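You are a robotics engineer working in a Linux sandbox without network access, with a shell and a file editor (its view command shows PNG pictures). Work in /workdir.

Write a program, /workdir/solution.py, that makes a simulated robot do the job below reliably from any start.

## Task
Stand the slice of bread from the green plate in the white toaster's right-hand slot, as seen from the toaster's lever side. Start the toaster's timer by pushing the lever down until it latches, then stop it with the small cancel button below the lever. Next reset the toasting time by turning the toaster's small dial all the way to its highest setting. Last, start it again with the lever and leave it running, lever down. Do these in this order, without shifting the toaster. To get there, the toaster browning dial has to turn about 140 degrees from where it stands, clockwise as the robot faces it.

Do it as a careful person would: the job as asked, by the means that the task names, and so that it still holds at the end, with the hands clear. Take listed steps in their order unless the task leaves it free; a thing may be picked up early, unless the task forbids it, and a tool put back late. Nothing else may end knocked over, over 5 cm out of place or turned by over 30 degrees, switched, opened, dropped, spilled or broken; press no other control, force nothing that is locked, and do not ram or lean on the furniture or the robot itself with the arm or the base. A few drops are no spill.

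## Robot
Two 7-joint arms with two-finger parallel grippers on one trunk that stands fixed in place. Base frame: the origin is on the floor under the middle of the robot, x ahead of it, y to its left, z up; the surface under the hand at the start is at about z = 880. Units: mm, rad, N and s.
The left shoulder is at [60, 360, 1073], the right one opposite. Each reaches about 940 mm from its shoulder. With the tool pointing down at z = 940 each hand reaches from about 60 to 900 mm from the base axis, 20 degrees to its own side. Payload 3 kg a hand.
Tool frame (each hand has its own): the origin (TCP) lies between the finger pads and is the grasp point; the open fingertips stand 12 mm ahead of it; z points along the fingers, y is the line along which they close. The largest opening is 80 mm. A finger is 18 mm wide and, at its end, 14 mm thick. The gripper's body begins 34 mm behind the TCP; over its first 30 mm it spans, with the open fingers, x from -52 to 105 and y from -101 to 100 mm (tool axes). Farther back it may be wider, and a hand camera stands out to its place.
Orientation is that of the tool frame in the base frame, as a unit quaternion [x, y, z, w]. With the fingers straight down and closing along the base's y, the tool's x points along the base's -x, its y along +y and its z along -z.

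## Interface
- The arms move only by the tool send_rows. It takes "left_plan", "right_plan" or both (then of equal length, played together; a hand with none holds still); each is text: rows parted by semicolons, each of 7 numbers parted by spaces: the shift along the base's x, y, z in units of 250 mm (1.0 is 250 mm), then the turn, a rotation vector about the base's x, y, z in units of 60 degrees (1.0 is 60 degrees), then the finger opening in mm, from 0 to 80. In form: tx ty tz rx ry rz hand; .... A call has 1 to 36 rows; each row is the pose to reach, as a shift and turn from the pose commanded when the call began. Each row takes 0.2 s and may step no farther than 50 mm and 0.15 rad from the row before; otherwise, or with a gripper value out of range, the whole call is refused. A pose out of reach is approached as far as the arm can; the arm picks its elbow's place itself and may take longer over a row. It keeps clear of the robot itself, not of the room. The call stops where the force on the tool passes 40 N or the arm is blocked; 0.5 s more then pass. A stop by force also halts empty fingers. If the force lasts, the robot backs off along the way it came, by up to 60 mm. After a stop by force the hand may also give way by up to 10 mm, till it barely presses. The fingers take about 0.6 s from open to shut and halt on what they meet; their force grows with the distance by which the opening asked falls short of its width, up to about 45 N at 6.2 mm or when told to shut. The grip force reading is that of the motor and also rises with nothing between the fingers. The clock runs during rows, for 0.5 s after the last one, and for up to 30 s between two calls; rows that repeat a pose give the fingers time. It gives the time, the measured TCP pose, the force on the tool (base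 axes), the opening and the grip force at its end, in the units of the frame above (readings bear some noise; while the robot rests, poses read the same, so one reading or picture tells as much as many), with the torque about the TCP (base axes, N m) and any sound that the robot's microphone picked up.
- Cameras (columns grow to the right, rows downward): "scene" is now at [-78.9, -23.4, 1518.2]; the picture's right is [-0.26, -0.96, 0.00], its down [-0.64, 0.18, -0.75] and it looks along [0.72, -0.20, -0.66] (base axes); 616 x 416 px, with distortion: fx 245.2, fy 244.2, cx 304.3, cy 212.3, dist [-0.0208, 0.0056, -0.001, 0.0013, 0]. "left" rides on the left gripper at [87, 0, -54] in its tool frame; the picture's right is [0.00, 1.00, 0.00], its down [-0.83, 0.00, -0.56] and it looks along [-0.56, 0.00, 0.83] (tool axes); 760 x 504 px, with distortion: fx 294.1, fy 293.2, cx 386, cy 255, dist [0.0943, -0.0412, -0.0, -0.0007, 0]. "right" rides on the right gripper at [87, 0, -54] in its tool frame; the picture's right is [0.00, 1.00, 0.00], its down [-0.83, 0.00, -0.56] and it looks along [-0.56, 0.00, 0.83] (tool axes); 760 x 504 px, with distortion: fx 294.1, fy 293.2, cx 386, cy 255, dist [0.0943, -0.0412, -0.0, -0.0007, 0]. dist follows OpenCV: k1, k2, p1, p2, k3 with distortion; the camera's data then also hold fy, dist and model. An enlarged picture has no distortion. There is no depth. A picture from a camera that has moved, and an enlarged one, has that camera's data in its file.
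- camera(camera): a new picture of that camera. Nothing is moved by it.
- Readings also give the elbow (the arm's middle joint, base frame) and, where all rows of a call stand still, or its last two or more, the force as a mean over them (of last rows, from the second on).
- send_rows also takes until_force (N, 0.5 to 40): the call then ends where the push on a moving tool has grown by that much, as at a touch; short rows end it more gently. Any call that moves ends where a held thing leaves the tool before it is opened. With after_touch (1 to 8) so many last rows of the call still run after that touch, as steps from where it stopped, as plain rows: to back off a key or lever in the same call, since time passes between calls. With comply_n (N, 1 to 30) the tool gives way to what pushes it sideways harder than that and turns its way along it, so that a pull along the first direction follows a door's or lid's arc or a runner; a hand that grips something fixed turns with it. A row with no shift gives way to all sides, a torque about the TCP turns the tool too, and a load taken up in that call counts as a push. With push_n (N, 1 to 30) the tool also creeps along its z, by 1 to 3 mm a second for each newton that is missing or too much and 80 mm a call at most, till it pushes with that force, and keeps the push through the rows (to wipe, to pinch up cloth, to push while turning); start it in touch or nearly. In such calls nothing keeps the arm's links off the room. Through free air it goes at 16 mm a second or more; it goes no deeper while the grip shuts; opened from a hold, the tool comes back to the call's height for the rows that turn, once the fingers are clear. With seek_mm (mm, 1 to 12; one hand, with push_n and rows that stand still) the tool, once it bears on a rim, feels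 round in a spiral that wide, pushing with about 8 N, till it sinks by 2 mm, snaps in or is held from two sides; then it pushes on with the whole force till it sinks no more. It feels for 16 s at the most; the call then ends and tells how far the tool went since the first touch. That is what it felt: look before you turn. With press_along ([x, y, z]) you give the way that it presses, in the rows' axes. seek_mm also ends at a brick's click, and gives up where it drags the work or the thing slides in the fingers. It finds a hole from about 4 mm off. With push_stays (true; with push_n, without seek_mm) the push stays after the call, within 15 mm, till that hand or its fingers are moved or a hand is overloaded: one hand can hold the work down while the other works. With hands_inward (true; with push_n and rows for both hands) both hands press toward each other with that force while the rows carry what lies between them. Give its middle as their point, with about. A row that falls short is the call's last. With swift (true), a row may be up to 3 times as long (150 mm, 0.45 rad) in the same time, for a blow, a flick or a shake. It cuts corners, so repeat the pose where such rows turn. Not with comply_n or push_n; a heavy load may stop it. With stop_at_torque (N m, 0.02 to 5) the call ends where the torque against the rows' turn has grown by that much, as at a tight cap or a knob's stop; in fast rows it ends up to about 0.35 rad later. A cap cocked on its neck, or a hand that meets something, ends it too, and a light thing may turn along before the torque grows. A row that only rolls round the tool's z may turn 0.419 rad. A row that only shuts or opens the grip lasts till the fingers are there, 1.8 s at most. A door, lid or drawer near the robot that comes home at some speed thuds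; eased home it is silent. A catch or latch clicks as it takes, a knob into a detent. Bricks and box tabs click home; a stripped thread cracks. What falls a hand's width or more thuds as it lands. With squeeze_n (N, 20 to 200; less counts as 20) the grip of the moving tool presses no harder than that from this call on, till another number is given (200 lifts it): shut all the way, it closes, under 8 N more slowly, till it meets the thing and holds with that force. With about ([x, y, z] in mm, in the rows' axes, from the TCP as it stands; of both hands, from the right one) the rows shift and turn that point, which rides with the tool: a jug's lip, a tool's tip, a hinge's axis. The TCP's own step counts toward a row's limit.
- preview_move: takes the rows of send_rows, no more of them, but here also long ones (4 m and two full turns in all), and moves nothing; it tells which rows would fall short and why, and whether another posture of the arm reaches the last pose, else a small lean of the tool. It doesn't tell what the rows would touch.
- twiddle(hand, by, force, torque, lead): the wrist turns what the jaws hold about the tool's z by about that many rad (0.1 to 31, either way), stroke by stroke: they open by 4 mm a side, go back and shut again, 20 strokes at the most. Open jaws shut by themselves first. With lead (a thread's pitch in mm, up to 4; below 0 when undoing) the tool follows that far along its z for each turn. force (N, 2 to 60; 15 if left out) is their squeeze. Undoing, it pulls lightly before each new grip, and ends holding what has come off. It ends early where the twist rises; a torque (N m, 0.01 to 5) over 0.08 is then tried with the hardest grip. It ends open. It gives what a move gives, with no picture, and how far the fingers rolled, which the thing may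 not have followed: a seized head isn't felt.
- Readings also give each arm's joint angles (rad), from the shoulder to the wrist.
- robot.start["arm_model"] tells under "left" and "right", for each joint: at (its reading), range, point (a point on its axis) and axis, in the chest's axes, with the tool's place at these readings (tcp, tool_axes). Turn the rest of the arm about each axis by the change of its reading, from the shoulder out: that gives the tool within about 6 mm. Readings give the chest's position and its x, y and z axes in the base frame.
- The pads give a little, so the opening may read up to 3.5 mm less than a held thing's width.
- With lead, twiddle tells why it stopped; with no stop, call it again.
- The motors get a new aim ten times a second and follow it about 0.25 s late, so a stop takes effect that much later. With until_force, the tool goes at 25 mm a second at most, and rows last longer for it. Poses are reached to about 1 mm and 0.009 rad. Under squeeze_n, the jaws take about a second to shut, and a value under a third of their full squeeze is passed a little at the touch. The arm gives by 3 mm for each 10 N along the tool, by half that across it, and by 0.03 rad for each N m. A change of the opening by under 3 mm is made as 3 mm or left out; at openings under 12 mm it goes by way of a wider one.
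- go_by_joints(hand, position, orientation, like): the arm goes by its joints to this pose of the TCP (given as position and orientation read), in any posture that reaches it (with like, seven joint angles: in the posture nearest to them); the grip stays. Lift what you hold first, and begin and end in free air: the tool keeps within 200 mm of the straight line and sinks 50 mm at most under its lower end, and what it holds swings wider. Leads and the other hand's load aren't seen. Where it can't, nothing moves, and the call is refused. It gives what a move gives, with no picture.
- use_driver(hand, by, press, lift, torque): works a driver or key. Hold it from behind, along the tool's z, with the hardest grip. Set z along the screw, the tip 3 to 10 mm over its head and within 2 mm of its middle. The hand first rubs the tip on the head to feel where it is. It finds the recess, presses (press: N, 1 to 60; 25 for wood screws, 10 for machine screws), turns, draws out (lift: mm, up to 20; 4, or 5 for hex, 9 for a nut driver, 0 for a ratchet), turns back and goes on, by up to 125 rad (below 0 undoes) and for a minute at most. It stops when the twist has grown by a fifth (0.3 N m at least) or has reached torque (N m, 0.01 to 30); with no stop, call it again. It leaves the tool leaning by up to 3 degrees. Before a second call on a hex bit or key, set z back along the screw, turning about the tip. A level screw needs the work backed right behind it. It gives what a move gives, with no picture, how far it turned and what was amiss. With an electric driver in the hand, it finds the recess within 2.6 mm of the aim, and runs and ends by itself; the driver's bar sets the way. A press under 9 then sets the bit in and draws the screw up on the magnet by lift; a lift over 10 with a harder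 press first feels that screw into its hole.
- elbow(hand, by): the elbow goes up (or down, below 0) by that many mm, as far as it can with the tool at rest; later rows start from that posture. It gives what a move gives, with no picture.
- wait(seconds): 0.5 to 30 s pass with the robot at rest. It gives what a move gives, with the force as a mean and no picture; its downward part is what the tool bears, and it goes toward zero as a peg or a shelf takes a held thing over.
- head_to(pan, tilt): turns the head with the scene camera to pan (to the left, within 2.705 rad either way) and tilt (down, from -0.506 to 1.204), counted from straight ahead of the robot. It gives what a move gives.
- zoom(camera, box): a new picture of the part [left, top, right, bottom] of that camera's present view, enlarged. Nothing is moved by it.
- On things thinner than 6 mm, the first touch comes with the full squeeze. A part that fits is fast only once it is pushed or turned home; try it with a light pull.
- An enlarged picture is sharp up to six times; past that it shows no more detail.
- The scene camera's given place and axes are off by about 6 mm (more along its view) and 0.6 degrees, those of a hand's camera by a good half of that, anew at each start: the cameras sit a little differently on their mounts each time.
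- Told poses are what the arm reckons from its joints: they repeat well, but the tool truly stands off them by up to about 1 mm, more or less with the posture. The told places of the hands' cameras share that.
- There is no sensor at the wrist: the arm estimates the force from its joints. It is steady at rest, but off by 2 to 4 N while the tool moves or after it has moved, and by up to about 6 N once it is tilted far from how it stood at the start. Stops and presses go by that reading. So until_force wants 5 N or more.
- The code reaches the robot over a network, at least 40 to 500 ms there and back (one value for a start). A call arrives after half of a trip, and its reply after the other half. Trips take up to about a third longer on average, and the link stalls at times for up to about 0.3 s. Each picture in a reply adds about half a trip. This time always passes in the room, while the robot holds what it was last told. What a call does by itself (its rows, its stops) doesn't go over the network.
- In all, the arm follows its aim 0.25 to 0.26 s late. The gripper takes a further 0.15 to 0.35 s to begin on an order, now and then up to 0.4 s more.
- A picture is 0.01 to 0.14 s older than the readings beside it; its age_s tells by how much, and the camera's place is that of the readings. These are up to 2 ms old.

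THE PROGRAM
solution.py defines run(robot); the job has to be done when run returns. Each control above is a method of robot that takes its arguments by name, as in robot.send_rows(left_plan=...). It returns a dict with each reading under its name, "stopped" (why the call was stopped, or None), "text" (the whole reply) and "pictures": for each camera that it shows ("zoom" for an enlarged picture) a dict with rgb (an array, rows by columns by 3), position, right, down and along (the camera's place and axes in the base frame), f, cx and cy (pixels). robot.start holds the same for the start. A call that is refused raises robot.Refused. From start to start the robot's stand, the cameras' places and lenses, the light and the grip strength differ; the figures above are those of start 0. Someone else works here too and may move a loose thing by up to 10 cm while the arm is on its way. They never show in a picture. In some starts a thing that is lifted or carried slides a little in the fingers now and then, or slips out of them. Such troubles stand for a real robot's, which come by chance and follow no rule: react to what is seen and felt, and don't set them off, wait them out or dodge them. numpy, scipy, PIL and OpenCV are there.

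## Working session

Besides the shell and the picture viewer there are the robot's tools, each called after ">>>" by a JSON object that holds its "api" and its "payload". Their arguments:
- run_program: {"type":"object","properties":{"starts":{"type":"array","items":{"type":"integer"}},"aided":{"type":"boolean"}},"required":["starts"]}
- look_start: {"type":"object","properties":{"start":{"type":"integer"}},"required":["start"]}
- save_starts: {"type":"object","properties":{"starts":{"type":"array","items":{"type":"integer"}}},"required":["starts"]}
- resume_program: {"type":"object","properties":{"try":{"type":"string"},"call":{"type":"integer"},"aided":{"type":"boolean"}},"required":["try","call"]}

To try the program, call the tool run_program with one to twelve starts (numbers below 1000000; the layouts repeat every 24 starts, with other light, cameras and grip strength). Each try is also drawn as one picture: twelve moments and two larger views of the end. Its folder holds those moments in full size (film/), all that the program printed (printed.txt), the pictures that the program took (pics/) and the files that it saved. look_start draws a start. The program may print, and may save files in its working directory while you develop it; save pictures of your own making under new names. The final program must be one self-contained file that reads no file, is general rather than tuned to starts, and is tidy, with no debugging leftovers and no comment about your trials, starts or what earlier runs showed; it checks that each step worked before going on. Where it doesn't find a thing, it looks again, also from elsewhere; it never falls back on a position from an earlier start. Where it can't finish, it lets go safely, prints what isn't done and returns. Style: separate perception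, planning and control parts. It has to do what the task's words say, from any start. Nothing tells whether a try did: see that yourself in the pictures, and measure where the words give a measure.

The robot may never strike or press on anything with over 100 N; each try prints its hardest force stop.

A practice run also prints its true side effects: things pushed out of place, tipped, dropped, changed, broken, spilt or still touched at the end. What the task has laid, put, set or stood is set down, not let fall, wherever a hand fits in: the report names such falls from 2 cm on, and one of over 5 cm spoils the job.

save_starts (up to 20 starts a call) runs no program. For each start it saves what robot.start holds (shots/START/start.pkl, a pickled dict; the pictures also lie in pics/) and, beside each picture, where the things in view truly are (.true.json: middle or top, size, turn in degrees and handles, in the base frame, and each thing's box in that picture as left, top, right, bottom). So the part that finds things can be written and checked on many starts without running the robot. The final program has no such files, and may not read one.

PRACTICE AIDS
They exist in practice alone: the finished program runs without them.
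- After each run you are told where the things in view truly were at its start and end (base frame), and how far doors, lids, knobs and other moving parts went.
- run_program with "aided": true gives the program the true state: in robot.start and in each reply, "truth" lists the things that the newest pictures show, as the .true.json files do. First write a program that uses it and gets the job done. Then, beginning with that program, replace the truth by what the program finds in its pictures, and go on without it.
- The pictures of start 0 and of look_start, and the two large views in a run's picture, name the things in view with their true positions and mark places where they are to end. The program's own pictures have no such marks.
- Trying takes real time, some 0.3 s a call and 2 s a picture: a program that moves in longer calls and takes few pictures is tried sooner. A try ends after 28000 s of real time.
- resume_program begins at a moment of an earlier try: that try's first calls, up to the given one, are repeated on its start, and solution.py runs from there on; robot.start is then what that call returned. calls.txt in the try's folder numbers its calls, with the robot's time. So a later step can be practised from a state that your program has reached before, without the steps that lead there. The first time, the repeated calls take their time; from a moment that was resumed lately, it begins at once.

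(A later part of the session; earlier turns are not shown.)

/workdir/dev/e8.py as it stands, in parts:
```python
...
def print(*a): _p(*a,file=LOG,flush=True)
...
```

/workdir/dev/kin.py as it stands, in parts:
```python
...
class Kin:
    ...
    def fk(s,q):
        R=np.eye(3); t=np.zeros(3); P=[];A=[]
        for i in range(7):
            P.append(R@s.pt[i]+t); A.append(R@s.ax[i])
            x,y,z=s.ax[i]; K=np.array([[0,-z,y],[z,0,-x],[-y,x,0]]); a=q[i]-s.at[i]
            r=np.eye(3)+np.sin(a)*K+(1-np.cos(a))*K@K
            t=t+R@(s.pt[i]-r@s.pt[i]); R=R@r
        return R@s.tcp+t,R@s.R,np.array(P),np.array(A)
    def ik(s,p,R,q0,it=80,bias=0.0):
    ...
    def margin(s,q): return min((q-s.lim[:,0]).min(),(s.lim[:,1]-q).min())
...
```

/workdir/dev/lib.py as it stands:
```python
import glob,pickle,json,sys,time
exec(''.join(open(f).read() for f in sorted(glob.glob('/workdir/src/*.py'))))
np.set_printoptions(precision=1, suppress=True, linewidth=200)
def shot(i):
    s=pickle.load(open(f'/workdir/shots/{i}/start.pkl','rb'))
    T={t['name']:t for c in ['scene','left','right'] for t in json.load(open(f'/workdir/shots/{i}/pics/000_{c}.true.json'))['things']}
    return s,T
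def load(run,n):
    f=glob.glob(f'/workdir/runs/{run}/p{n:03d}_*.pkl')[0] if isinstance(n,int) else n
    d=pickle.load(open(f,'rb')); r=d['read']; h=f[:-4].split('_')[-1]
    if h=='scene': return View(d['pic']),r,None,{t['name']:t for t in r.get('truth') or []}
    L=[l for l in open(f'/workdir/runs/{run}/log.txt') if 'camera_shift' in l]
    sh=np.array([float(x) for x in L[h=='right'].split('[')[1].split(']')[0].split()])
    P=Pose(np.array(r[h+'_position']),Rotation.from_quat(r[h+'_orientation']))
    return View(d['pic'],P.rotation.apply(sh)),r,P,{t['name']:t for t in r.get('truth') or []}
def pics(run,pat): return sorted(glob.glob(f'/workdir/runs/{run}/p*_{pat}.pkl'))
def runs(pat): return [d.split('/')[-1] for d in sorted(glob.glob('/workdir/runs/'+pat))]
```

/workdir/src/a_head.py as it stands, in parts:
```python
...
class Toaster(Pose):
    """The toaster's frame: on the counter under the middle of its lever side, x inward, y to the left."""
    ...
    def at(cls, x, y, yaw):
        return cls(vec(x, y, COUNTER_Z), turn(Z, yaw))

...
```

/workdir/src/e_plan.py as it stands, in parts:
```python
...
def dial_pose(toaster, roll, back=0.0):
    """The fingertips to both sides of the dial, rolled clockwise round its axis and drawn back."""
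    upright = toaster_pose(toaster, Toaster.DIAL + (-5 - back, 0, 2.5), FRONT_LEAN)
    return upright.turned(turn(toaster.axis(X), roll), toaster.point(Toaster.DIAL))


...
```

```bash
cd /workdir && wc -l src/*; tail -12 runs/014_start14/log.txt | cut -c1-170; tail -5 runs/014_start16/log.txt | cut -c1-170; python - <<'E'
import pickle,glob
for r in ('14','15','16'):
  for f in sorted(glob.glob(f'/workdir/runs/014_start{r}/p*left.pkl'))[-12:]:
    if 'lever' in f or 'dial' in f: print(r,f[-28:],pickle.load(open(f,'rb'))['read']['left_joint angles'],pickle.load(open(f,'rb'))['read']['left_elbow'])
E
ls runs/014_start14/film; grep -n "" runs/014_start14/calls.txt | tail -4 | cut -c1-200
```

```text
  154 src/a_head.py
   72 src/b_view.py
   34 src/bb_fingers.py
  142 src/c_toaster.py
  121 src/d_bread.py
  166 src/e_plan.py
  114 src/f_control.py
  308 src/g_job.py
 1111 total
67 cancel send left 2 t 131.3 [601.9, 109.1, 920.0] F [0.2, -1.3, 3.3] w 30.2 0.1 
68 lever_is send left 4 t 132.9 [576.9, 56.2, 991.9] F [-0.3, -0.6, 2.4] w 80.0 0.0 
69 lever_is camera left [('bread', 792.0, 25.0, 1054.0, ''), ('aster', 802.0, 60.0, 975.0, '')]
   > locate_controls toaster [665.5  58.8] 1.7
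   > lever_travel 0.06578947368421052
70 read_dial send left 4 t 135.2 [616.9, 27.4, 921.0] F [0.0, 0.8, 1.6] w 34.4 0.2 
71 read_dial camera left [('bread', 792.0, 25.0, 1054.0, ''), ('aster', 802.0, 60.0, 975.0, '')]
72 read_dial zoom left [('bread', 792.0, 25.0, 1054.0, ''), ('aster', 802.0, 60.0, 975.0, '')]
   > dial_setting 97.0
73 turn_dial send left 4 t 138.1 [619.0, 28.2, 910.3] F [1.8, -0.3, 3.8] w 34.4 0.1 stopped in row 3 (left hand): the force on the tool passed its limit at 40 N (the read
74 let_go send left 3 t 139.5 [619.0, 28.2, 910.3] F [1.1, 0.3, 1.2] w 38.4 0.1 
75 let_go send left 3 t 141.0 [578.1, 30.9, 953.1] F [0.4, -2.9, 0.9] w 38.4 0.0 
76 read_dial zoom left [('bread', 787.0, 40.0, 1051.0, ''), ('aster', 802.0, 60.0, 975.0, '')]
   > dial_setting 94.0
77 turn_dial send left 4 t 122.4 [620.0, 29.0, 910.1] F [-2.3, 0.3, -0.5] w 33.8 0.0 stopped in row 3 (left hand): the force on the tool passed its limit at 40 N (the rea
78 let_go send left 3 t 123.8 [620.3, 29.2, 909.9] F [-3.3, 1.1, -0.2] w 37.8 0.0 
79 let_go send left 3 t 124.9 [579.6, 33.7, 953.3] F [-0.8, 1.7, -0.9] w 37.8 0.0 
14 art14/p064_lever_is_left.pkl [0.037, 0.14, 0.501, 2.258, -1.44, 0.435, 1.81] [174.0, 316.0, 1376.1]
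14 art14/p069_lever_is_left.pkl [0.002, 0.141, 0.539, 2.257, -1.442, 0.442, 1.81] [175.0, 317.0, 1376.1]
14 rt14/p071_read_dial_left.pkl [0.079, 0.429, 0.497, 2.063, -1.651, 0.538, 1.955] [254.0, 305.0, 1329.9]
14 rt14/p072_read_dial_left.pkl [0.079, 0.429, 0.497, 2.063, -1.651, 0.538, 1.955] [254.0, 305.0, 1329.9]
15 art15/p063_lever_is_left.pkl [-0.731, 0.145, 1.14, 2.339, -1.639, 0.351, 1.81] [170.1, 358.1, 1381.0]
15 art15/p068_lever_is_left.pkl [-0.73, 0.145, 1.133, 2.339, -1.635, 0.332, 1.806] [168.8, 357.9, 1381.0]
15 rt15/p070_read_dial_left.pkl [-0.499, 0.546, 0.998, 2.176, -1.916, 0.618, 1.906] [271.0, 396.2, 1319.9]
15 rt15/p071_read_dial_left.pkl [-0.499, 0.546, 0.998, 2.176, -1.916, 0.618, 1.906] [271.0, 396.2, 1319.9]
15 rt15/p099_read_dial_left.pkl [-0.717, 0.84, 1.279, 2.204, -2.021, 0.878, 1.78] [300.9, 465.0, 1266.2]
15 rt15/p100_read_dial_left.pkl [-0.717, 0.84, 1.279, 2.204, -2.021, 0.878, 1.78] [300.9, 465.0, 1266.2]
15 art15/p107_lever_is_left.pkl [-1.038, 0.66, 1.56, 2.367, -1.838, 0.796, 1.71] [230.1, 486.1, 1321.9]
16 art16/p068_lever_is_left.pkl [0.04, 0.136, 0.482, 2.26, -1.459, 0.4, 1.801] [174.1, 317.0, 1376.1]
16 art16/p073_lever_is_left.pkl [0.012, 0.14, 0.511, 2.26, -1.459, 0.405, 1.799] [175.1, 318.0, 1376.2]
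16 rt16/p075_read_dial_left.pkl [0.087, 0.426, 0.476, 2.065, -1.672, 0.504, 1.955] [253.0, 305.0, 1331.0]
16 rt16/p076_read_dial_left.pkl [0.087, 0.426, 0.476, 2.065, -1.672, 0.504, 1.955] [253.0, 305.0, 1331.0]
00_0s.png
01_11s.png
02_26s.png
03_39s.png
04_51s.png
05_64s.png
06_78s.png
07_88s.png
08_100s.png
09_113s.png
10_128s.png
11_141s.png
72:72 136.2 s zoom
73:73 138.1 s send_rows
74:74 139.5 s send_rows
75:75 141.0 s send_rows
```

View /workdir/runs/014_start14/film.png

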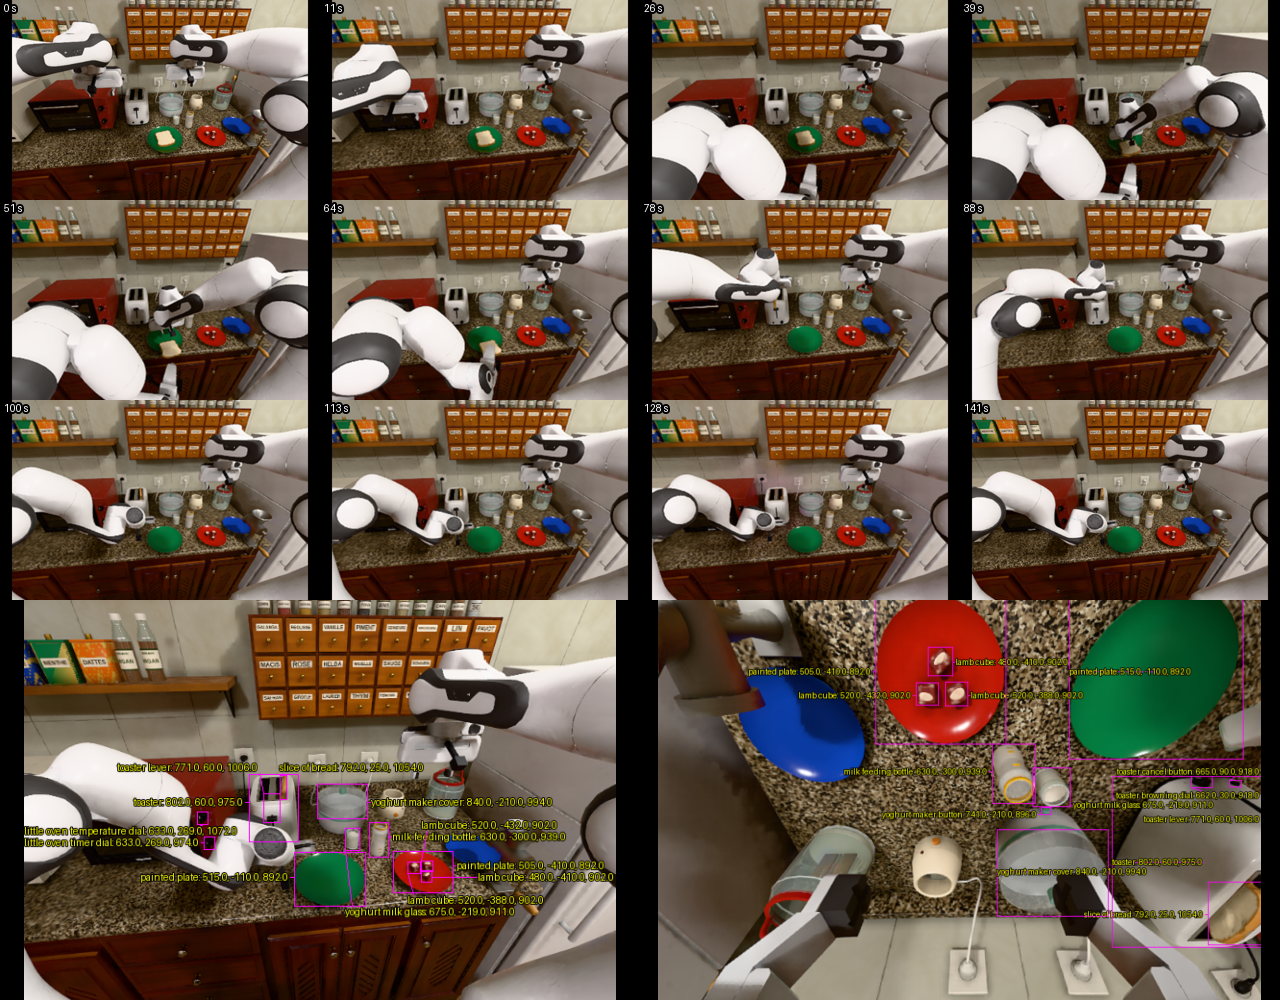

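```bash
cd /workdir/dev && cat > t15.py <<'E'
from lib import *
from kin import Kin
np.set_printoptions(precision=2)
s,T=shot(14); K=Kin(s,'left'); print(K.lim.T)
def cond(q):
    t,r,P,A=K.fk(q); J=np.r_[np.cross(A,t-P).T/300,A.T]; return np.linalg.svd(J)[1][-1]
for (x,y) in ((667.5,60),(717.5,60),(667.5,110)):
    t=Toaster.at(x,y,0); print('toaster',x,y)
    for q0 in ([0.079,0.429,0.497,2.063,-1.651,0.538,1.955],[-0.717,0.84,1.279,2.204,-2.021,0.878,1.78],[-1.0,1.1,1.5,2.2,-2.1,1.1,1.6]):
        q=np.array(q0); o=[]
        for roll in (0,-10,-20,10,20):
            p=dial_pose(t,roll,0); q,e=K.ik(p.position,p.rotation,q); P=K.fk(q)[2]
            o.append(f'{roll}: q6 {q[5]:.2f} m {K.margin(q):.2f} c {cond(q):.2f} e{e:.0e}')
        print('  ',' | '.join(o),'elbow',P[3].round(),'wrist',P[5].round())
E
python t15.py; grep -h "" ../runs/014_start15/log.txt | sed -n 95,125p | cut -c1-130
```

```text
[[-2.86 -1.73 -2.86  0.1  -2.86 -0.58 -3.65]
 [ 2.86  1.73  2.86  3.04  2.86  3.12  2.08]]
toaster 667.5 60
   0: q6 0.50 m 0.20 c 0.29 e1e-05 | -10: q6 0.40 m 0.00 c 0.25 e5e-03 | -20: q6 0.63 m 0.00 c 0.35 e1e-04 | 10: q6 0.97 m 0.41 c 0.46 e1e-08 | 20: q6 1.11 m 0.52 c 0.48 e4e-05 elbow [ 317.  352. 1274.] wrist [ 506.   61. 1090.]
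   0: q6 0.97 m 0.33 c 0.46 e1e-07 | -10: q6 0.85 m 0.21 c 0.42 e5e-05 | -20: q6 0.73 m 0.08 c 0.38 e4e-05 | 10: q6 1.06 m 0.43 c 0.49 e2e-05 | 20: q6 1.20 m 0.54 c 0.49 e4e-05 elbow [ 329.  369. 1257.] wrist [ 505.   61. 1089.]
   0: q6 1.17 m 0.42 c 0.53 e2e-05 | -10: q6 1.06 m 0.33 c 0.49 e5e-05 | -20: q6 0.94 m 0.24 c 0.46 e4e-05 | 10: q6 1.27 m 0.50 c 0.53 e3e-06 | 20: q6 1.39 m 0.59 c 0.53 e5e-05 elbow [ 353.  405. 1209.] wrist [ 502.   62. 1085.]
toaster 717.5 60
   0: q6 0.50 m 0.33 c 0.29 e9e-08 | -10: q6 0.34 m 0.13 c 0.23 e6e-08 | -20: q6 0.41 m 0.00 c 0.26 e2e-04 | 10: q6 0.80 m 0.48 c 0.40 e9e-08 | 20: q6 0.95 m 0.59 c 0.44 e4e-05 elbow [ 315.  315. 1271.] wrist [ 552.   62. 1085.]
   0: q6 0.94 m 0.43 c 0.45 e3e-06 | -10: q6 0.81 m 0.32 c 0.41 e5e-05 | -20: q6 0.69 m 0.20 c 0.36 e4e-05 | 10: q6 1.04 m 0.53 c 0.47 e1e-05 | 20: q6 1.17 m 0.63 c 0.48 e4e-05 elbow [ 344.  362. 1234.] wrist [ 550.   63. 1083.]
   0: q6 1.13 m 0.50 c 0.50 e4e-08 | -10: q6 1.01 m 0.43 c 0.47 e5e-05 | -20: q6 0.88 m 0.34 c 0.44 e4e-05 | 10: q6 1.23 m 0.57 c 0.51 e6e-06 | 20: q6 1.35 m 0.61 c 0.51 e5e-05 elbow [ 363.  393. 1189.] wrist [ 546.   63. 1080.]
toaster 667.5 110
   0: q6 0.42 m 0.16 c 0.26 e7e-05 | -10: q6 0.41 m 0.00 c 0.26 e3e-03 | -20: q6 0.56 m 0.00 c 0.32 e9e-05 | 10: q6 0.88 m 0.39 c 0.44 e1e-04 | 20: q6 1.03 m 0.50 c 0.48 e5e-05 elbow [ 301.  377. 1292.] wrist [ 507.  111. 1090.]
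   0: q6 0.90 m 0.33 c 0.44 e1e-05 | -10: q6 0.78 m 0.22 c 0.40 e6e-05 | -20: q6 0.68 m 0.10 c 0.37 e5e-05 | 10: q6 0.99 m 0.43 c 0.47 e1e-05 | 20: q6 1.12 m 0.53 c 0.49 e6e-05 elbow [ 314.  400. 1274.] wrist [ 506.  111. 1089.]
   0: q6 1.12 m 0.45 c 0.51 e2e-07 | -10: q6 1.01 m 0.36 c 0.48 e5e-05 | -20: q6 0.89 m 0.28 c 0.44 e4e-05 | 10: q6 1.22 m 0.52 c 0.54 e2e-06 | 20: q6 1.34 m 0.60 c 0.54 e5e-05 elbow [ 339.  444. 1220.] wrist [ 501.  112. 1085.]
62 lever_is send left 1 t 106.5 [578.1, 114.3, 991.9] F [2.9, 1.3, -1.5] w 79.5 0.1 
63 lever_is camera left [('bread', 793.0, 79.0, 979.0, ''), ('aster', 802.0, 110.0, 975.0, '')]
   > locate_controls toaster [667.4 109.6] -2.7
   > lever_travel 1.013157894736842
64 cancel send left 5 t 108.3 [646.4, 163.1, 919.7] F [1.1, 1.8, -0.9] w 29.9 0.1 
65 cancel send left 8 t 110.8 [651.3, 162.4, 920.2] F [-0.7, 0.9, -0.6] w 29.9 0.0 stopped in row 8 (left hand): the force on the 
66 cancel send left 2 t 111.7 [606.9, 166.3, 919.6] F [4.5, 1.3, 0.9] w 29.9 0.1 
67 lever_is send left 4 t 113.1 [577.4, 113.6, 991.9] F [2.4, 1.8, -0.9] w 80.0 0.0 
68 lever_is camera left [('bread', 793.0, 77.0, 1053.0, ''), ('aster', 802.0, 110.0, 975.0, '')]
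   > locate_controls toaster [667.  109.9] -2.7
   > lever_travel 0.039473684210526314
69 read_dial send left 4 t 114.6 [614.7, 81.9, 921.0] F [1.3, 0.3, -0.4] w 33.9 0.1 
70 read_dial camera left [('bread', 793.0, 77.0, 1053.0, ''), ('aster', 802.0, 110.0, 975.0, '')]
71 read_dial zoom left [('bread', 793.0, 77.0, 1053.0, ''), ('aster', 802.0, 110.0, 975.0, '')]
   > dial_setting 91.0
72 turn_dial send left 4 t 116.1 [631.6, 81.5, 920.8] F [0.6, 0.0, 0.3] w 33.9 0.0 
73 turn_dial send left 7 t 118.0 [649.6, 80.8, 920.5] F [2.5, 1.2, -0.6] w 33.9 0.1 
74 turn_dial send left 3 t 119.6 [649.5, 80.8, 920.5] F [2.3, 1.4, -0.7] w 22.9 20.7 
75 turn_dial send left 7 t 121.5 [649.3, 79.6, 920.6] F [2.2, 2.0, -1.4] w 22.9 20.5 
76 turn_dial send left 3 t 122.9 [649.3, 79.7, 920.6] F [2.5, 1.8, -1.3] w 33.9 0.0 
77 turn_dial send left 6 t 124.6 [649.3, 80.8, 921.4] F [3.1, 0.2, -0.9] w 33.9 0.0 
78 turn_dial send left 3 t 126.0 [649.4, 80.9, 920.1] F [2.9, 1.0, -0.9] w 22.9 20.6 
79 turn_dial send left 7 t 127.9 [649.3, 79.8, 920.3] F [2.4, 3.5, -1.1] w 22.9 20.6  heard: click
80 turn_dial send left 3 t 129.5 [649.3, 79.9, 920.3] F [2.6, 2.1, -1.2] w 33.9 0.1 
81 turn_dial send left 6 t 131.2 [649.5, 80.8, 920.4] F [1.2, 0.6, 0.7] w 33.9 0.0 
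82 turn_dial send left 3 t 132.6 [649.5, 80.8, 920.3] F [1.9, 0.9, 0.1] w 22.9 21.0 
83 turn_dial send left 7 t 134.5 [649.0, 79.9, 920.3] F [2.9, 2.6, -1.6] w 22.9 20.3 
84 turn_dial send left 3 t 135.9 [649.0, 80.0, 920.3] F [3.3, 2.5, -1.8] w 33.9 0.0 
85 turn_dial send left 6 t 137.6 [649.9, 81.0, 920.9] F [2.9, 0.8, -0.4] w 33.9 0.0 
86 turn_dial send left 3 t 139.0 [649.9, 80.7, 920.7] F [3.0, 0.6, -0.1] w 23.2 21.1 
87 turn_dial send left 7 t 140.9 [649.6, 79.5, 920.8] F [3.1, 2.0, -2.0] w 22.9 21.0  heard: click
```

```bash
cd /workdir; cat mk.sh; wc -l src/*; cat src/a_head.py src/b_view.py src/bb_fingers.py src/c_toaster.py
```

```text
#!/bin/bash
cd /workdir; cat src/*.py > solution.py; [ "$1" = final ] || cat dev/hook.py >> solution.py; python -c "import ast;ast.parse(open('solution.py').read())"; wc -l solution.py
  154 src/a_head.py
   72 src/b_view.py
   34 src/bb_fingers.py
  142 src/c_toaster.py
  121 src/d_bread.py
  166 src/e_plan.py
  114 src/f_control.py
  308 src/g_job.py
 1111 total
"""Stand a slice of bread in a toaster's right slot, start it, cancel it, turn it up fully and start it again.

The file has four parts: geometry and object models, perception, planning, and control; the job at the
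end strings them together. Lengths are in mm and angles in degrees, in the robot's base frame.
"""
from dataclasses import dataclass, replace

import cv2
import numpy as np
from scipy import ndimage, optimize
from scipy.spatial.transform import Rotation

# ======================================================================================================
# Geometry and object models
# ======================================================================================================

X, Y, Z = np.eye(3)
COUNTER_Z = 880.0


def vec(*values):
    return np.array(values, float)


def unit(vector):
    return np.asarray(vector, float) / np.linalg.norm(vector)


def turn(axis, degrees):
    return Rotation.from_rotvec(unit(axis) * np.radians(degrees))


def heading(degrees):
    """The level unit vector that many degrees to the left of straight ahead."""
    return turn(Z, degrees).apply(X)


def lifted(points, z):
    """The points moved to height z."""
    points = np.array(points, float)
    points[..., 2] = z
    return points


def fingers_down(lean=0.0, yaw=0.0):
    """Tool orientation with the fingers down, leaning forward by lean, the camera on the near side."""
    return turn(Z, yaw) * turn(Y, 180.0 - lean)


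@dataclass
class Pose:
    position: np.ndarray
    rotation: Rotation

    def shifted(self, shift):
        return Pose(self.position + shift, self.rotation)

    def turned(self, rotation, about):
        return Pose(about + rotation.apply(self.position - about), rotation * self.rotation)

    def axis(self, axis):
        return self.rotation.apply(axis)

    def point(self, local):
        return self.position + self.rotation.apply(local)

    def local(self, points):
        return self.rotation.inv().apply(points - self.position)

    def gap(self, other):
        """Distance and angle to another pose."""
        angle = np.degrees((other.rotation * self.rotation.inv()).magnitude())
        return float(np.linalg.norm(other.position - self.position)), float(angle)

    def blend(self, other, share):
        step = (other.rotation * self.rotation.inv()).as_rotvec() * share
        return Pose(self.position + (other.position - self.position) * share,
                    Rotation.from_rotvec(step) * self.rotation)


class Toaster(Pose):
    """The toaster's frame: on the counter under the middle of its lever side, x inward, y to the left."""
    HEIGHT = 190.0
    SLOT_SPAN = (52.0, 218.0)
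    SLOT_OFFSET = 28.0
    SLOT_HALF_WIDTH = 16.0
    SLOT_FLOOR = 119.0
    LEVER_UP = vec(-25.5, 0.0, 158.0)
    LEVER_HALF_HEIGHT = 6.0
    LEVER_TRAVEL = 76.0
    BUTTON = vec(-4.5, 30.0, 38.0)
    BUTTON_RADIUS = 6.0
    BUTTON_TRAVEL = 2.0
    DIAL = vec(-11.5, -30.0, 38.0)
    DIAL_RADIUS = 11.8
    DIAL_HIGHEST = 250.0

    @classmethod
    def at(cls, x, y, yaw):
        return cls(vec(x, y, COUNTER_Z), turn(Z, yaw))

    def moved(self, local_shift):
        return Toaster(self.point(local_shift), self.rotation)

    @property
    def yaw(self):
        return float(np.degrees(self.rotation.as_rotvec()[2]))


@dataclass
class Worktop:
    """What the bread can lie on: the counter behind its front edge, and the plate."""
    edge_point: np.ndarray
    inward: np.ndarray
    plate: np.ndarray
    PLATE_RADIUS = 110.0
    RIM_Z = COUNTER_Z + 25.0
    WELL_RADIUS = 62.0
    WELL_Z = COUNTER_Z + 11.0

    def depth(self, points):
        """How far behind the counter's edge points lie."""
        return (points - self.edge_point) @ self.inward

    def from_plate(self, points):
        return np.linalg.norm((points - self.plate)[..., :2], axis=-1)

    def height(self, points):
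        """The height of the surface under points; 0 over the floor."""
        radius = self.from_plate(points)
        dish = np.interp(radius, (self.WELL_RADIUS, self.PLATE_RADIUS), (self.WELL_Z, self.RIM_Z))
        return np.where(radius <= self.PLATE_RADIUS, dish, np.where(self.depth(points) >= 0, COUNTER_Z, 0.0))


@dataclass
class Bread:
    """A slice lying flat; its axis is the one of its two that points more nearly away from the robot."""
    centre: np.ndarray
    yaw: float
    length: float
    width: float
    THICKNESS = 12.0
    AREA = 9800.0

    def along(self, distance):
        return self.centre + np.multiply.outer(distance, heading(self.yaw))


class Trouble(Exception):
    """A step that could not be done or confirmed."""


class BreadLost(Trouble):
    """The slice is not where it should be; it has to be looked for again."""


# ======================================================================================================
# Perception
# ======================================================================================================

class View:
    """A picture with its camera model."""

    def __init__(self, picture, shift=(0.0, 0.0, 0.0)):
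        self.rgb = np.asarray(picture["rgb"], np.float32)
        self.position = np.asarray(picture["position"], float) + shift
        self.axes = np.array([picture["right"], picture["down"], picture["along"]], float)
        self.focal = vec(picture["f"], picture.get("fy") or picture["f"])
        self.middle = vec(picture["cx"], picture["cy"])
        self.lens = np.zeros(5) if picture.get("dist") is None else np.asarray(picture["dist"], float)
        self.size = vec(self.rgb.shape[1], self.rgb.shape[0])

    def pixels(self, points):
        """Where points appear; those behind the camera or far to its side land outside the picture."""
        seen = (np.asarray(points, float) - self.position) @ self.axes.T
        x, y = np.moveaxis(seen[..., :2] / np.maximum(seen[..., 2:], 1e-3), -1, 0)
        k1, k2, p1, p2, k3 = self.lens
        r2 = np.minimum(x * x + y * y, 2.6)
        radial = 1 + r2 * (k1 + r2 * (k2 + r2 * k3))
        bent = np.stack([x * radial + 2 * p1 * x * y + p2 * (r2 + 2 * x * x),
                         y * radial + 2 * p2 * x * y + p1 * (r2 + 2 * y * y)], -1)
        return np.where((seen[..., 2:] > 5) & (r2[..., None] < 2.6), bent * self.focal + self.middle, -100.0)

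    def shows(self, points):
        pixels = self.pixels(points)
        return np.all((pixels >= 0) & (pixels <= self.size - 1), axis=-1)

    def sample(self, points, image=None):
        """The picture's values (or those of an image of its size) at a 2D array of points; 0 outside."""
        pixels = np.clip(self.pixels(points), -100, 10000).astype(np.float32)
        return cv2.remap(self.rgb if image is None else image, pixels, None, cv2.INTER_LINEAR)

    def box(self, points):
        """The part of the picture around the points, as left, top, right, bottom."""
        pixels = np.clip(self.pixels(points), 0, self.size)
        return [int(v) for v in (*pixels.min(0), *pixels.max(0))]


def sheet(centre, rows_along, columns_along, half_rows, half_columns, step):
    """A rectangular grid of points around centre, for straightening the picture of a plane."""
    rows = np.arange(-half_rows, half_rows + step / 2, step)
    columns = np.arange(-half_columns, half_columns + step / 2, step)
    return centre + rows[:, None, None] * rows_along + columns[None, :, None] * columns_along


def blur(image, sigma):
    return cv2.GaussianBlur(np.asarray(image, np.float32), (0, 0), sigma)


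def opened(mask, size):
    disc = cv2.getStructuringElement(cv2.MORPH_ELLIPSE, (size, size))
    return cv2.morphologyEx(mask.astype(np.uint8), cv2.MORPH_OPEN, disc) > 0


def blobs(mask):
    """The connected parts of a mask, largest first."""
    labels, count = ndimage.label(mask)
    order = np.argsort(-np.bincount(labels.ravel(), minlength=count + 1)[1:])
    return [labels == k + 1 for k in order[:12]]


def border(mask):
    """Row and column indices along the outer border of a mask's largest part."""
    contours, _ = cv2.findContours(mask.astype(np.uint8), cv2.RETR_EXTERNAL, cv2.CHAIN_APPROX_NONE)
    columns, rows = max(contours, key=cv2.contourArea)[:, 0].T
    return rows, columns
def line(start, end, count):
    return np.linspace(np.array(start, float), np.array(end, float), count)


# ---- where a hand camera truly sits ------------------------------------------------------------------

def pad_pattern(opening, margin):
    """Point pairs in the tool frame, dark and light, across the seams between finger pads and fingers."""
    corner = vec(9.0, opening / 2 + 9.3, -4.6)
    seams = ((line(corner + (0, 0, 3), corner + (0, 0, 14), 8), Y),
             (line(corner + (0, -1.5, -1.4), corner + (0, -7.5, -6.9), 8), unit((0, 1, -1.1))))
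    return np.array([((seam - margin * outward) * (1, side, 1), (seam + margin * outward) * (1, side, 1))
                     for seam, outward in seams for side in (-1, 1)])


def camera_shift(view, hand, opening):
    """The correction, in the tool frame, to a hand camera's place that puts the fingers where they are seen."""
    brightness = np.log(blur(view.rgb.mean(-1), 1.0) + 15)

    def contrast(shifts, margin):
        pattern = pad_pattern(opening, margin)
        points = pattern.reshape(-1, 3) - np.atleast_2d(shifts)[:, None]
        values = view.sample(hand.point(points.reshape(-1, 3)).reshape(points.shape), brightness)
        values = values.reshape(len(points), *pattern.shape[:3])
        return np.tanh(values[:, :, 1] - values[:, :, 0]).mean((1, 2))

    steps = np.arange(-13.5, 14, 1.5)
    shifts = np.stack(np.meshgrid(steps, steps, steps), -1).reshape(-1, 3)
    rough = shifts[np.argmax(contrast(shifts, 1.8))]
    best = optimize.minimize(lambda shift: -contrast(shift, 0.5)[0], rough, method="Nelder-Mead",
                             options={"initial_simplex": rough + np.vstack([0 * X, np.eye(3)]), "xatol": 0.02})
    return best.x if -best.fun > 0.2 else None




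# ---- the toaster -------------------------------------------------------------------------------------

def ring(centre, radius, count=12):
    angles = np.linspace(0, 2 * np.pi, count, endpoint=False)
    return centre + radius * np.stack([0 * angles, np.sin(angles), np.cos(angles)], -1)


def slot_pattern(margin):
    """Pairs of point sets, dark and white, that lie a margin to either side of the slots' edges."""
    top, (near, far) = Toaster.HEIGHT, Toaster.SLOT_SPAN
    outer = Toaster.SLOT_OFFSET + Toaster.SLOT_HALF_WIDTH - margin
    frame = Toaster.SLOT_OFFSET + Toaster.SLOT_HALF_WIDTH + 8 + min(margin, 5)
    pairs = []
    for side in (-1, 1):
        middle = side * Toaster.SLOT_OFFSET
        for start, end in ((near + 10, (near + far) / 2), ((near + far) / 2, far - 10)):
            pairs.append((line((start, side * outer, top), (end, side * outer, top), 6),
                          line((start, side * frame, top), (end, side * frame, top), 6)))
        for edge, inward in ((near, 1), (far, -1)):
            dark, white = edge + inward * (margin + 2), edge - inward * (margin + 10)
            pairs.append((line((dark, middle - 6, top), (dark, middle + 6, top), 6),
                          line((white, middle - 6, top), (white, middle + 6, top), 6)))
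    return np.array(pairs)


def front_pattern():
    """Pairs of point sets, dark and white, for the dial, the button and the lever's track."""
    def beside(centre, reach):
        return np.concatenate([line(centre + (0, side * reach, -3), centre + (0, side * reach, 3), 3)
                               for side in (-1, 1)])
    on_face = vec(0, 1, 1)
    return np.array([(ring(Toaster.DIAL + 4 * X, 4, 6), beside(Toaster.DIAL * on_face, 22)),
                     (ring(Toaster.BUTTON, 1.5, 6), beside(Toaster.BUTTON * on_face, 16)),
                     (line((0, 0, 95), (0, 0, 125), 6), beside(vec(0, 0, 110), 25))])


def pattern_contrast(view, whiteness, pattern, placements):
    """For each placement (x, y, yaw) and pair of the pattern, the contrast between white and dark."""
    placements = np.atleast_2d(placements)
    yaw = np.radians(placements[:, 2:])
    u, v, w = pattern.reshape(-1, 3).T
    points = np.stack([placements[:, :1] + u * np.cos(yaw) - v * np.sin(yaw),
                       placements[:, 1:2] + u * np.sin(yaw) + v * np.cos(yaw),
                       COUNTER_Z + w + 0 * yaw], -1)
    values = view.sample(points, whiteness).reshape(len(placements), *pattern.shape[:3])
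    dark, white = values[:, :, 0].mean(-1), values[:, :, 1].mean(-1)
    inside = values.min((2, 3)) > 0
    return inside * (white - dark) / (white + dark + 30)


def fit_pattern(view, pattern, placement, sigma, reach):
    """The nearby placement that suits the pattern best, and its score; a reach of 0 holds that value."""
    whiteness = blur(view.rgb.min(-1), sigma) + 1
    simplex = placement + np.vstack([np.zeros(3), np.diag(reach)])
    best = optimize.minimize(lambda p: -pattern_contrast(view, whiteness, pattern, p).mean(), placement,
                             method="Nelder-Mead", options={"initial_simplex": simplex, "xatol": 0.05})
    return best.x, -best.fun


def search_pattern(view, pattern, xs, ys, yaws):
    """The six best of a grid of placements."""
    placements = np.stack(np.meshgrid(xs, ys, yaws), -1).reshape(-1, 3).astype(float)
    whiteness = blur(view.rgb.min(-1), 1.0) + 1
    scores = np.concatenate([pattern_contrast(view, whiteness, pattern, part).mean(1)
                             for part in np.array_split(placements, len(placements) // 4000 + 1)])
    return placements[np.argsort(-scores)[:6]]


def find_toaster(view):
    """Search the whole counter for the toaster's slots and controls."""
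    slots = slot_pattern(10.0)
    whole = np.concatenate([slots, front_pattern()])
    guesses = search_pattern(view, slots, np.arange(480, 900, 10), np.arange(-500, 500, 7), np.arange(-30, 31, 10))
    placement, score = max((fit_pattern(view, whole, guess, 0.8, (6, 6, 3)) for guess in guesses),
                           key=lambda fit: fit[1])
    return Toaster.at(*placement) if score > 0.3 else None


def locate_slots(view, toaster):
    """The toaster's place from a close view of its top."""
    offsets = np.arange(-120, 121, 6)
    x, y, _ = toaster.position
    guesses = search_pattern(view, slot_pattern(8.0), x + offsets, y + offsets, toaster.yaw + np.arange(-20, 21, 5))
    placement = guesses[0]
    for margin in (5.0, 2.0):
        placement, score = fit_pattern(view, slot_pattern(margin), placement, 1.5, (3, 3, 1.5))
    return Toaster.at(*placement) if score > 0.3 else None


def control_pattern(margin):
    """Pairs of point sets, dark and white, a margin to either side of the outlines of dial and button."""
    pairs = []
    for front, radius in ((Toaster.DIAL, Toaster.DIAL_RADIUS), (Toaster.BUTTON, Toaster.BUTTON_RADIUS)):
        for outward, depth, across in ((Y, 0.5, Z), (-Y, 0.5, Z), (Z, 0.0, Y), (-Z, 1.0, Y)):
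            middle = front * (depth, 1, 1) + line(-0.2 * radius * across, 0.2 * radius * across, 5)
            pairs.append((middle + (radius - margin) * outward, middle + (radius + margin) * outward))
    return np.array(pairs)


def locate_controls(view, toaster):
    """The toaster's place from a close view of its lever side, taken from above the dial."""
    x, y, _ = toaster.position
    placement = search_pattern(view, control_pattern(4.0), x + np.arange(-30, 31, 3), y + np.arange(-40, 41, 2),
                               [toaster.yaw])[0]
    for margin in (2.0, 0.8):
        placement, score = fit_pattern(view, control_pattern(margin), placement, 1.0, (2, 1, 0))
    return Toaster.at(*placement) if score > 0.15 else None


def lever_travel(view, toaster):
    """How far down the lever stands, as a share of its travel; None if it isn't seen."""
    drops = np.arange(-10.0, Toaster.LEVER_TRAVEL + 11)
    knob = Toaster.LEVER_UP - drops[:, None, None] * Z

    def whiteness(offsets):
        points = knob + np.multiply.outer(offsets, Y)
        return view.sample(toaster.point(points.reshape(-1, 3)).reshape(points.shape)).min(-1).mean(1)

    sides = [(whiteness(side * np.arange(8, 16)), whiteness(side * np.arange(22, 29))) for side in (-1, 1)]
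    contrast = np.min([(white - dark) / (white + dark + 30) for dark, white in sides], axis=0)
    contrast = ndimage.uniform_filter1d(contrast, 7)
    return drops[np.argmax(contrast)] / Toaster.LEVER_TRAVEL if contrast.max() > 0.15 else None


def dial_setting(view, toaster):
    """The angle of the dial's white mark, clockwise from the top; None if it isn't seen."""
    step, centre = 0.1, toaster.point(Toaster.DIAL)
    face = view.sample(sheet(centre, toaster.axis(Z), toaster.axis(-Y), 18, 18, step)).mean(-1)
    offsets = sheet(0 * X, X, Y, 18, 18, step)[..., :2]
    radius = np.linalg.norm(offsets, axis=-1)
    rim = np.sign(radius - Toaster.DIAL_RADIUS) * (np.abs(radius - Toaster.DIAL_RADIUS) < 1.5) / (radius + 1)
    match = cv2.filter2D(np.log(face + 15), -1, rim - rim.mean() * (rim != 0) / (rim != 0).mean())
    middle = offsets[np.unravel_index(np.argmax(np.where(radius < 4, match, -np.inf)), match.shape)]
    angles = np.arange(-50.0, 310.0)
    rays = np.stack([np.cos(np.radians(angles)), np.sin(np.radians(angles))])
    spokes = (middle[:, None, None] + rays[..., None] * np.arange(5.0, 9.0, 0.25) + 18) / step
    brightness = ndimage.gaussian_filter1d(ndimage.map_coordinates(face, spokes, order=1).min(1), 4, mode="wrap")
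    return angles[np.argmax(brightness)] if brightness.max() > 1.6 * np.median(brightness) + 6 else None
```

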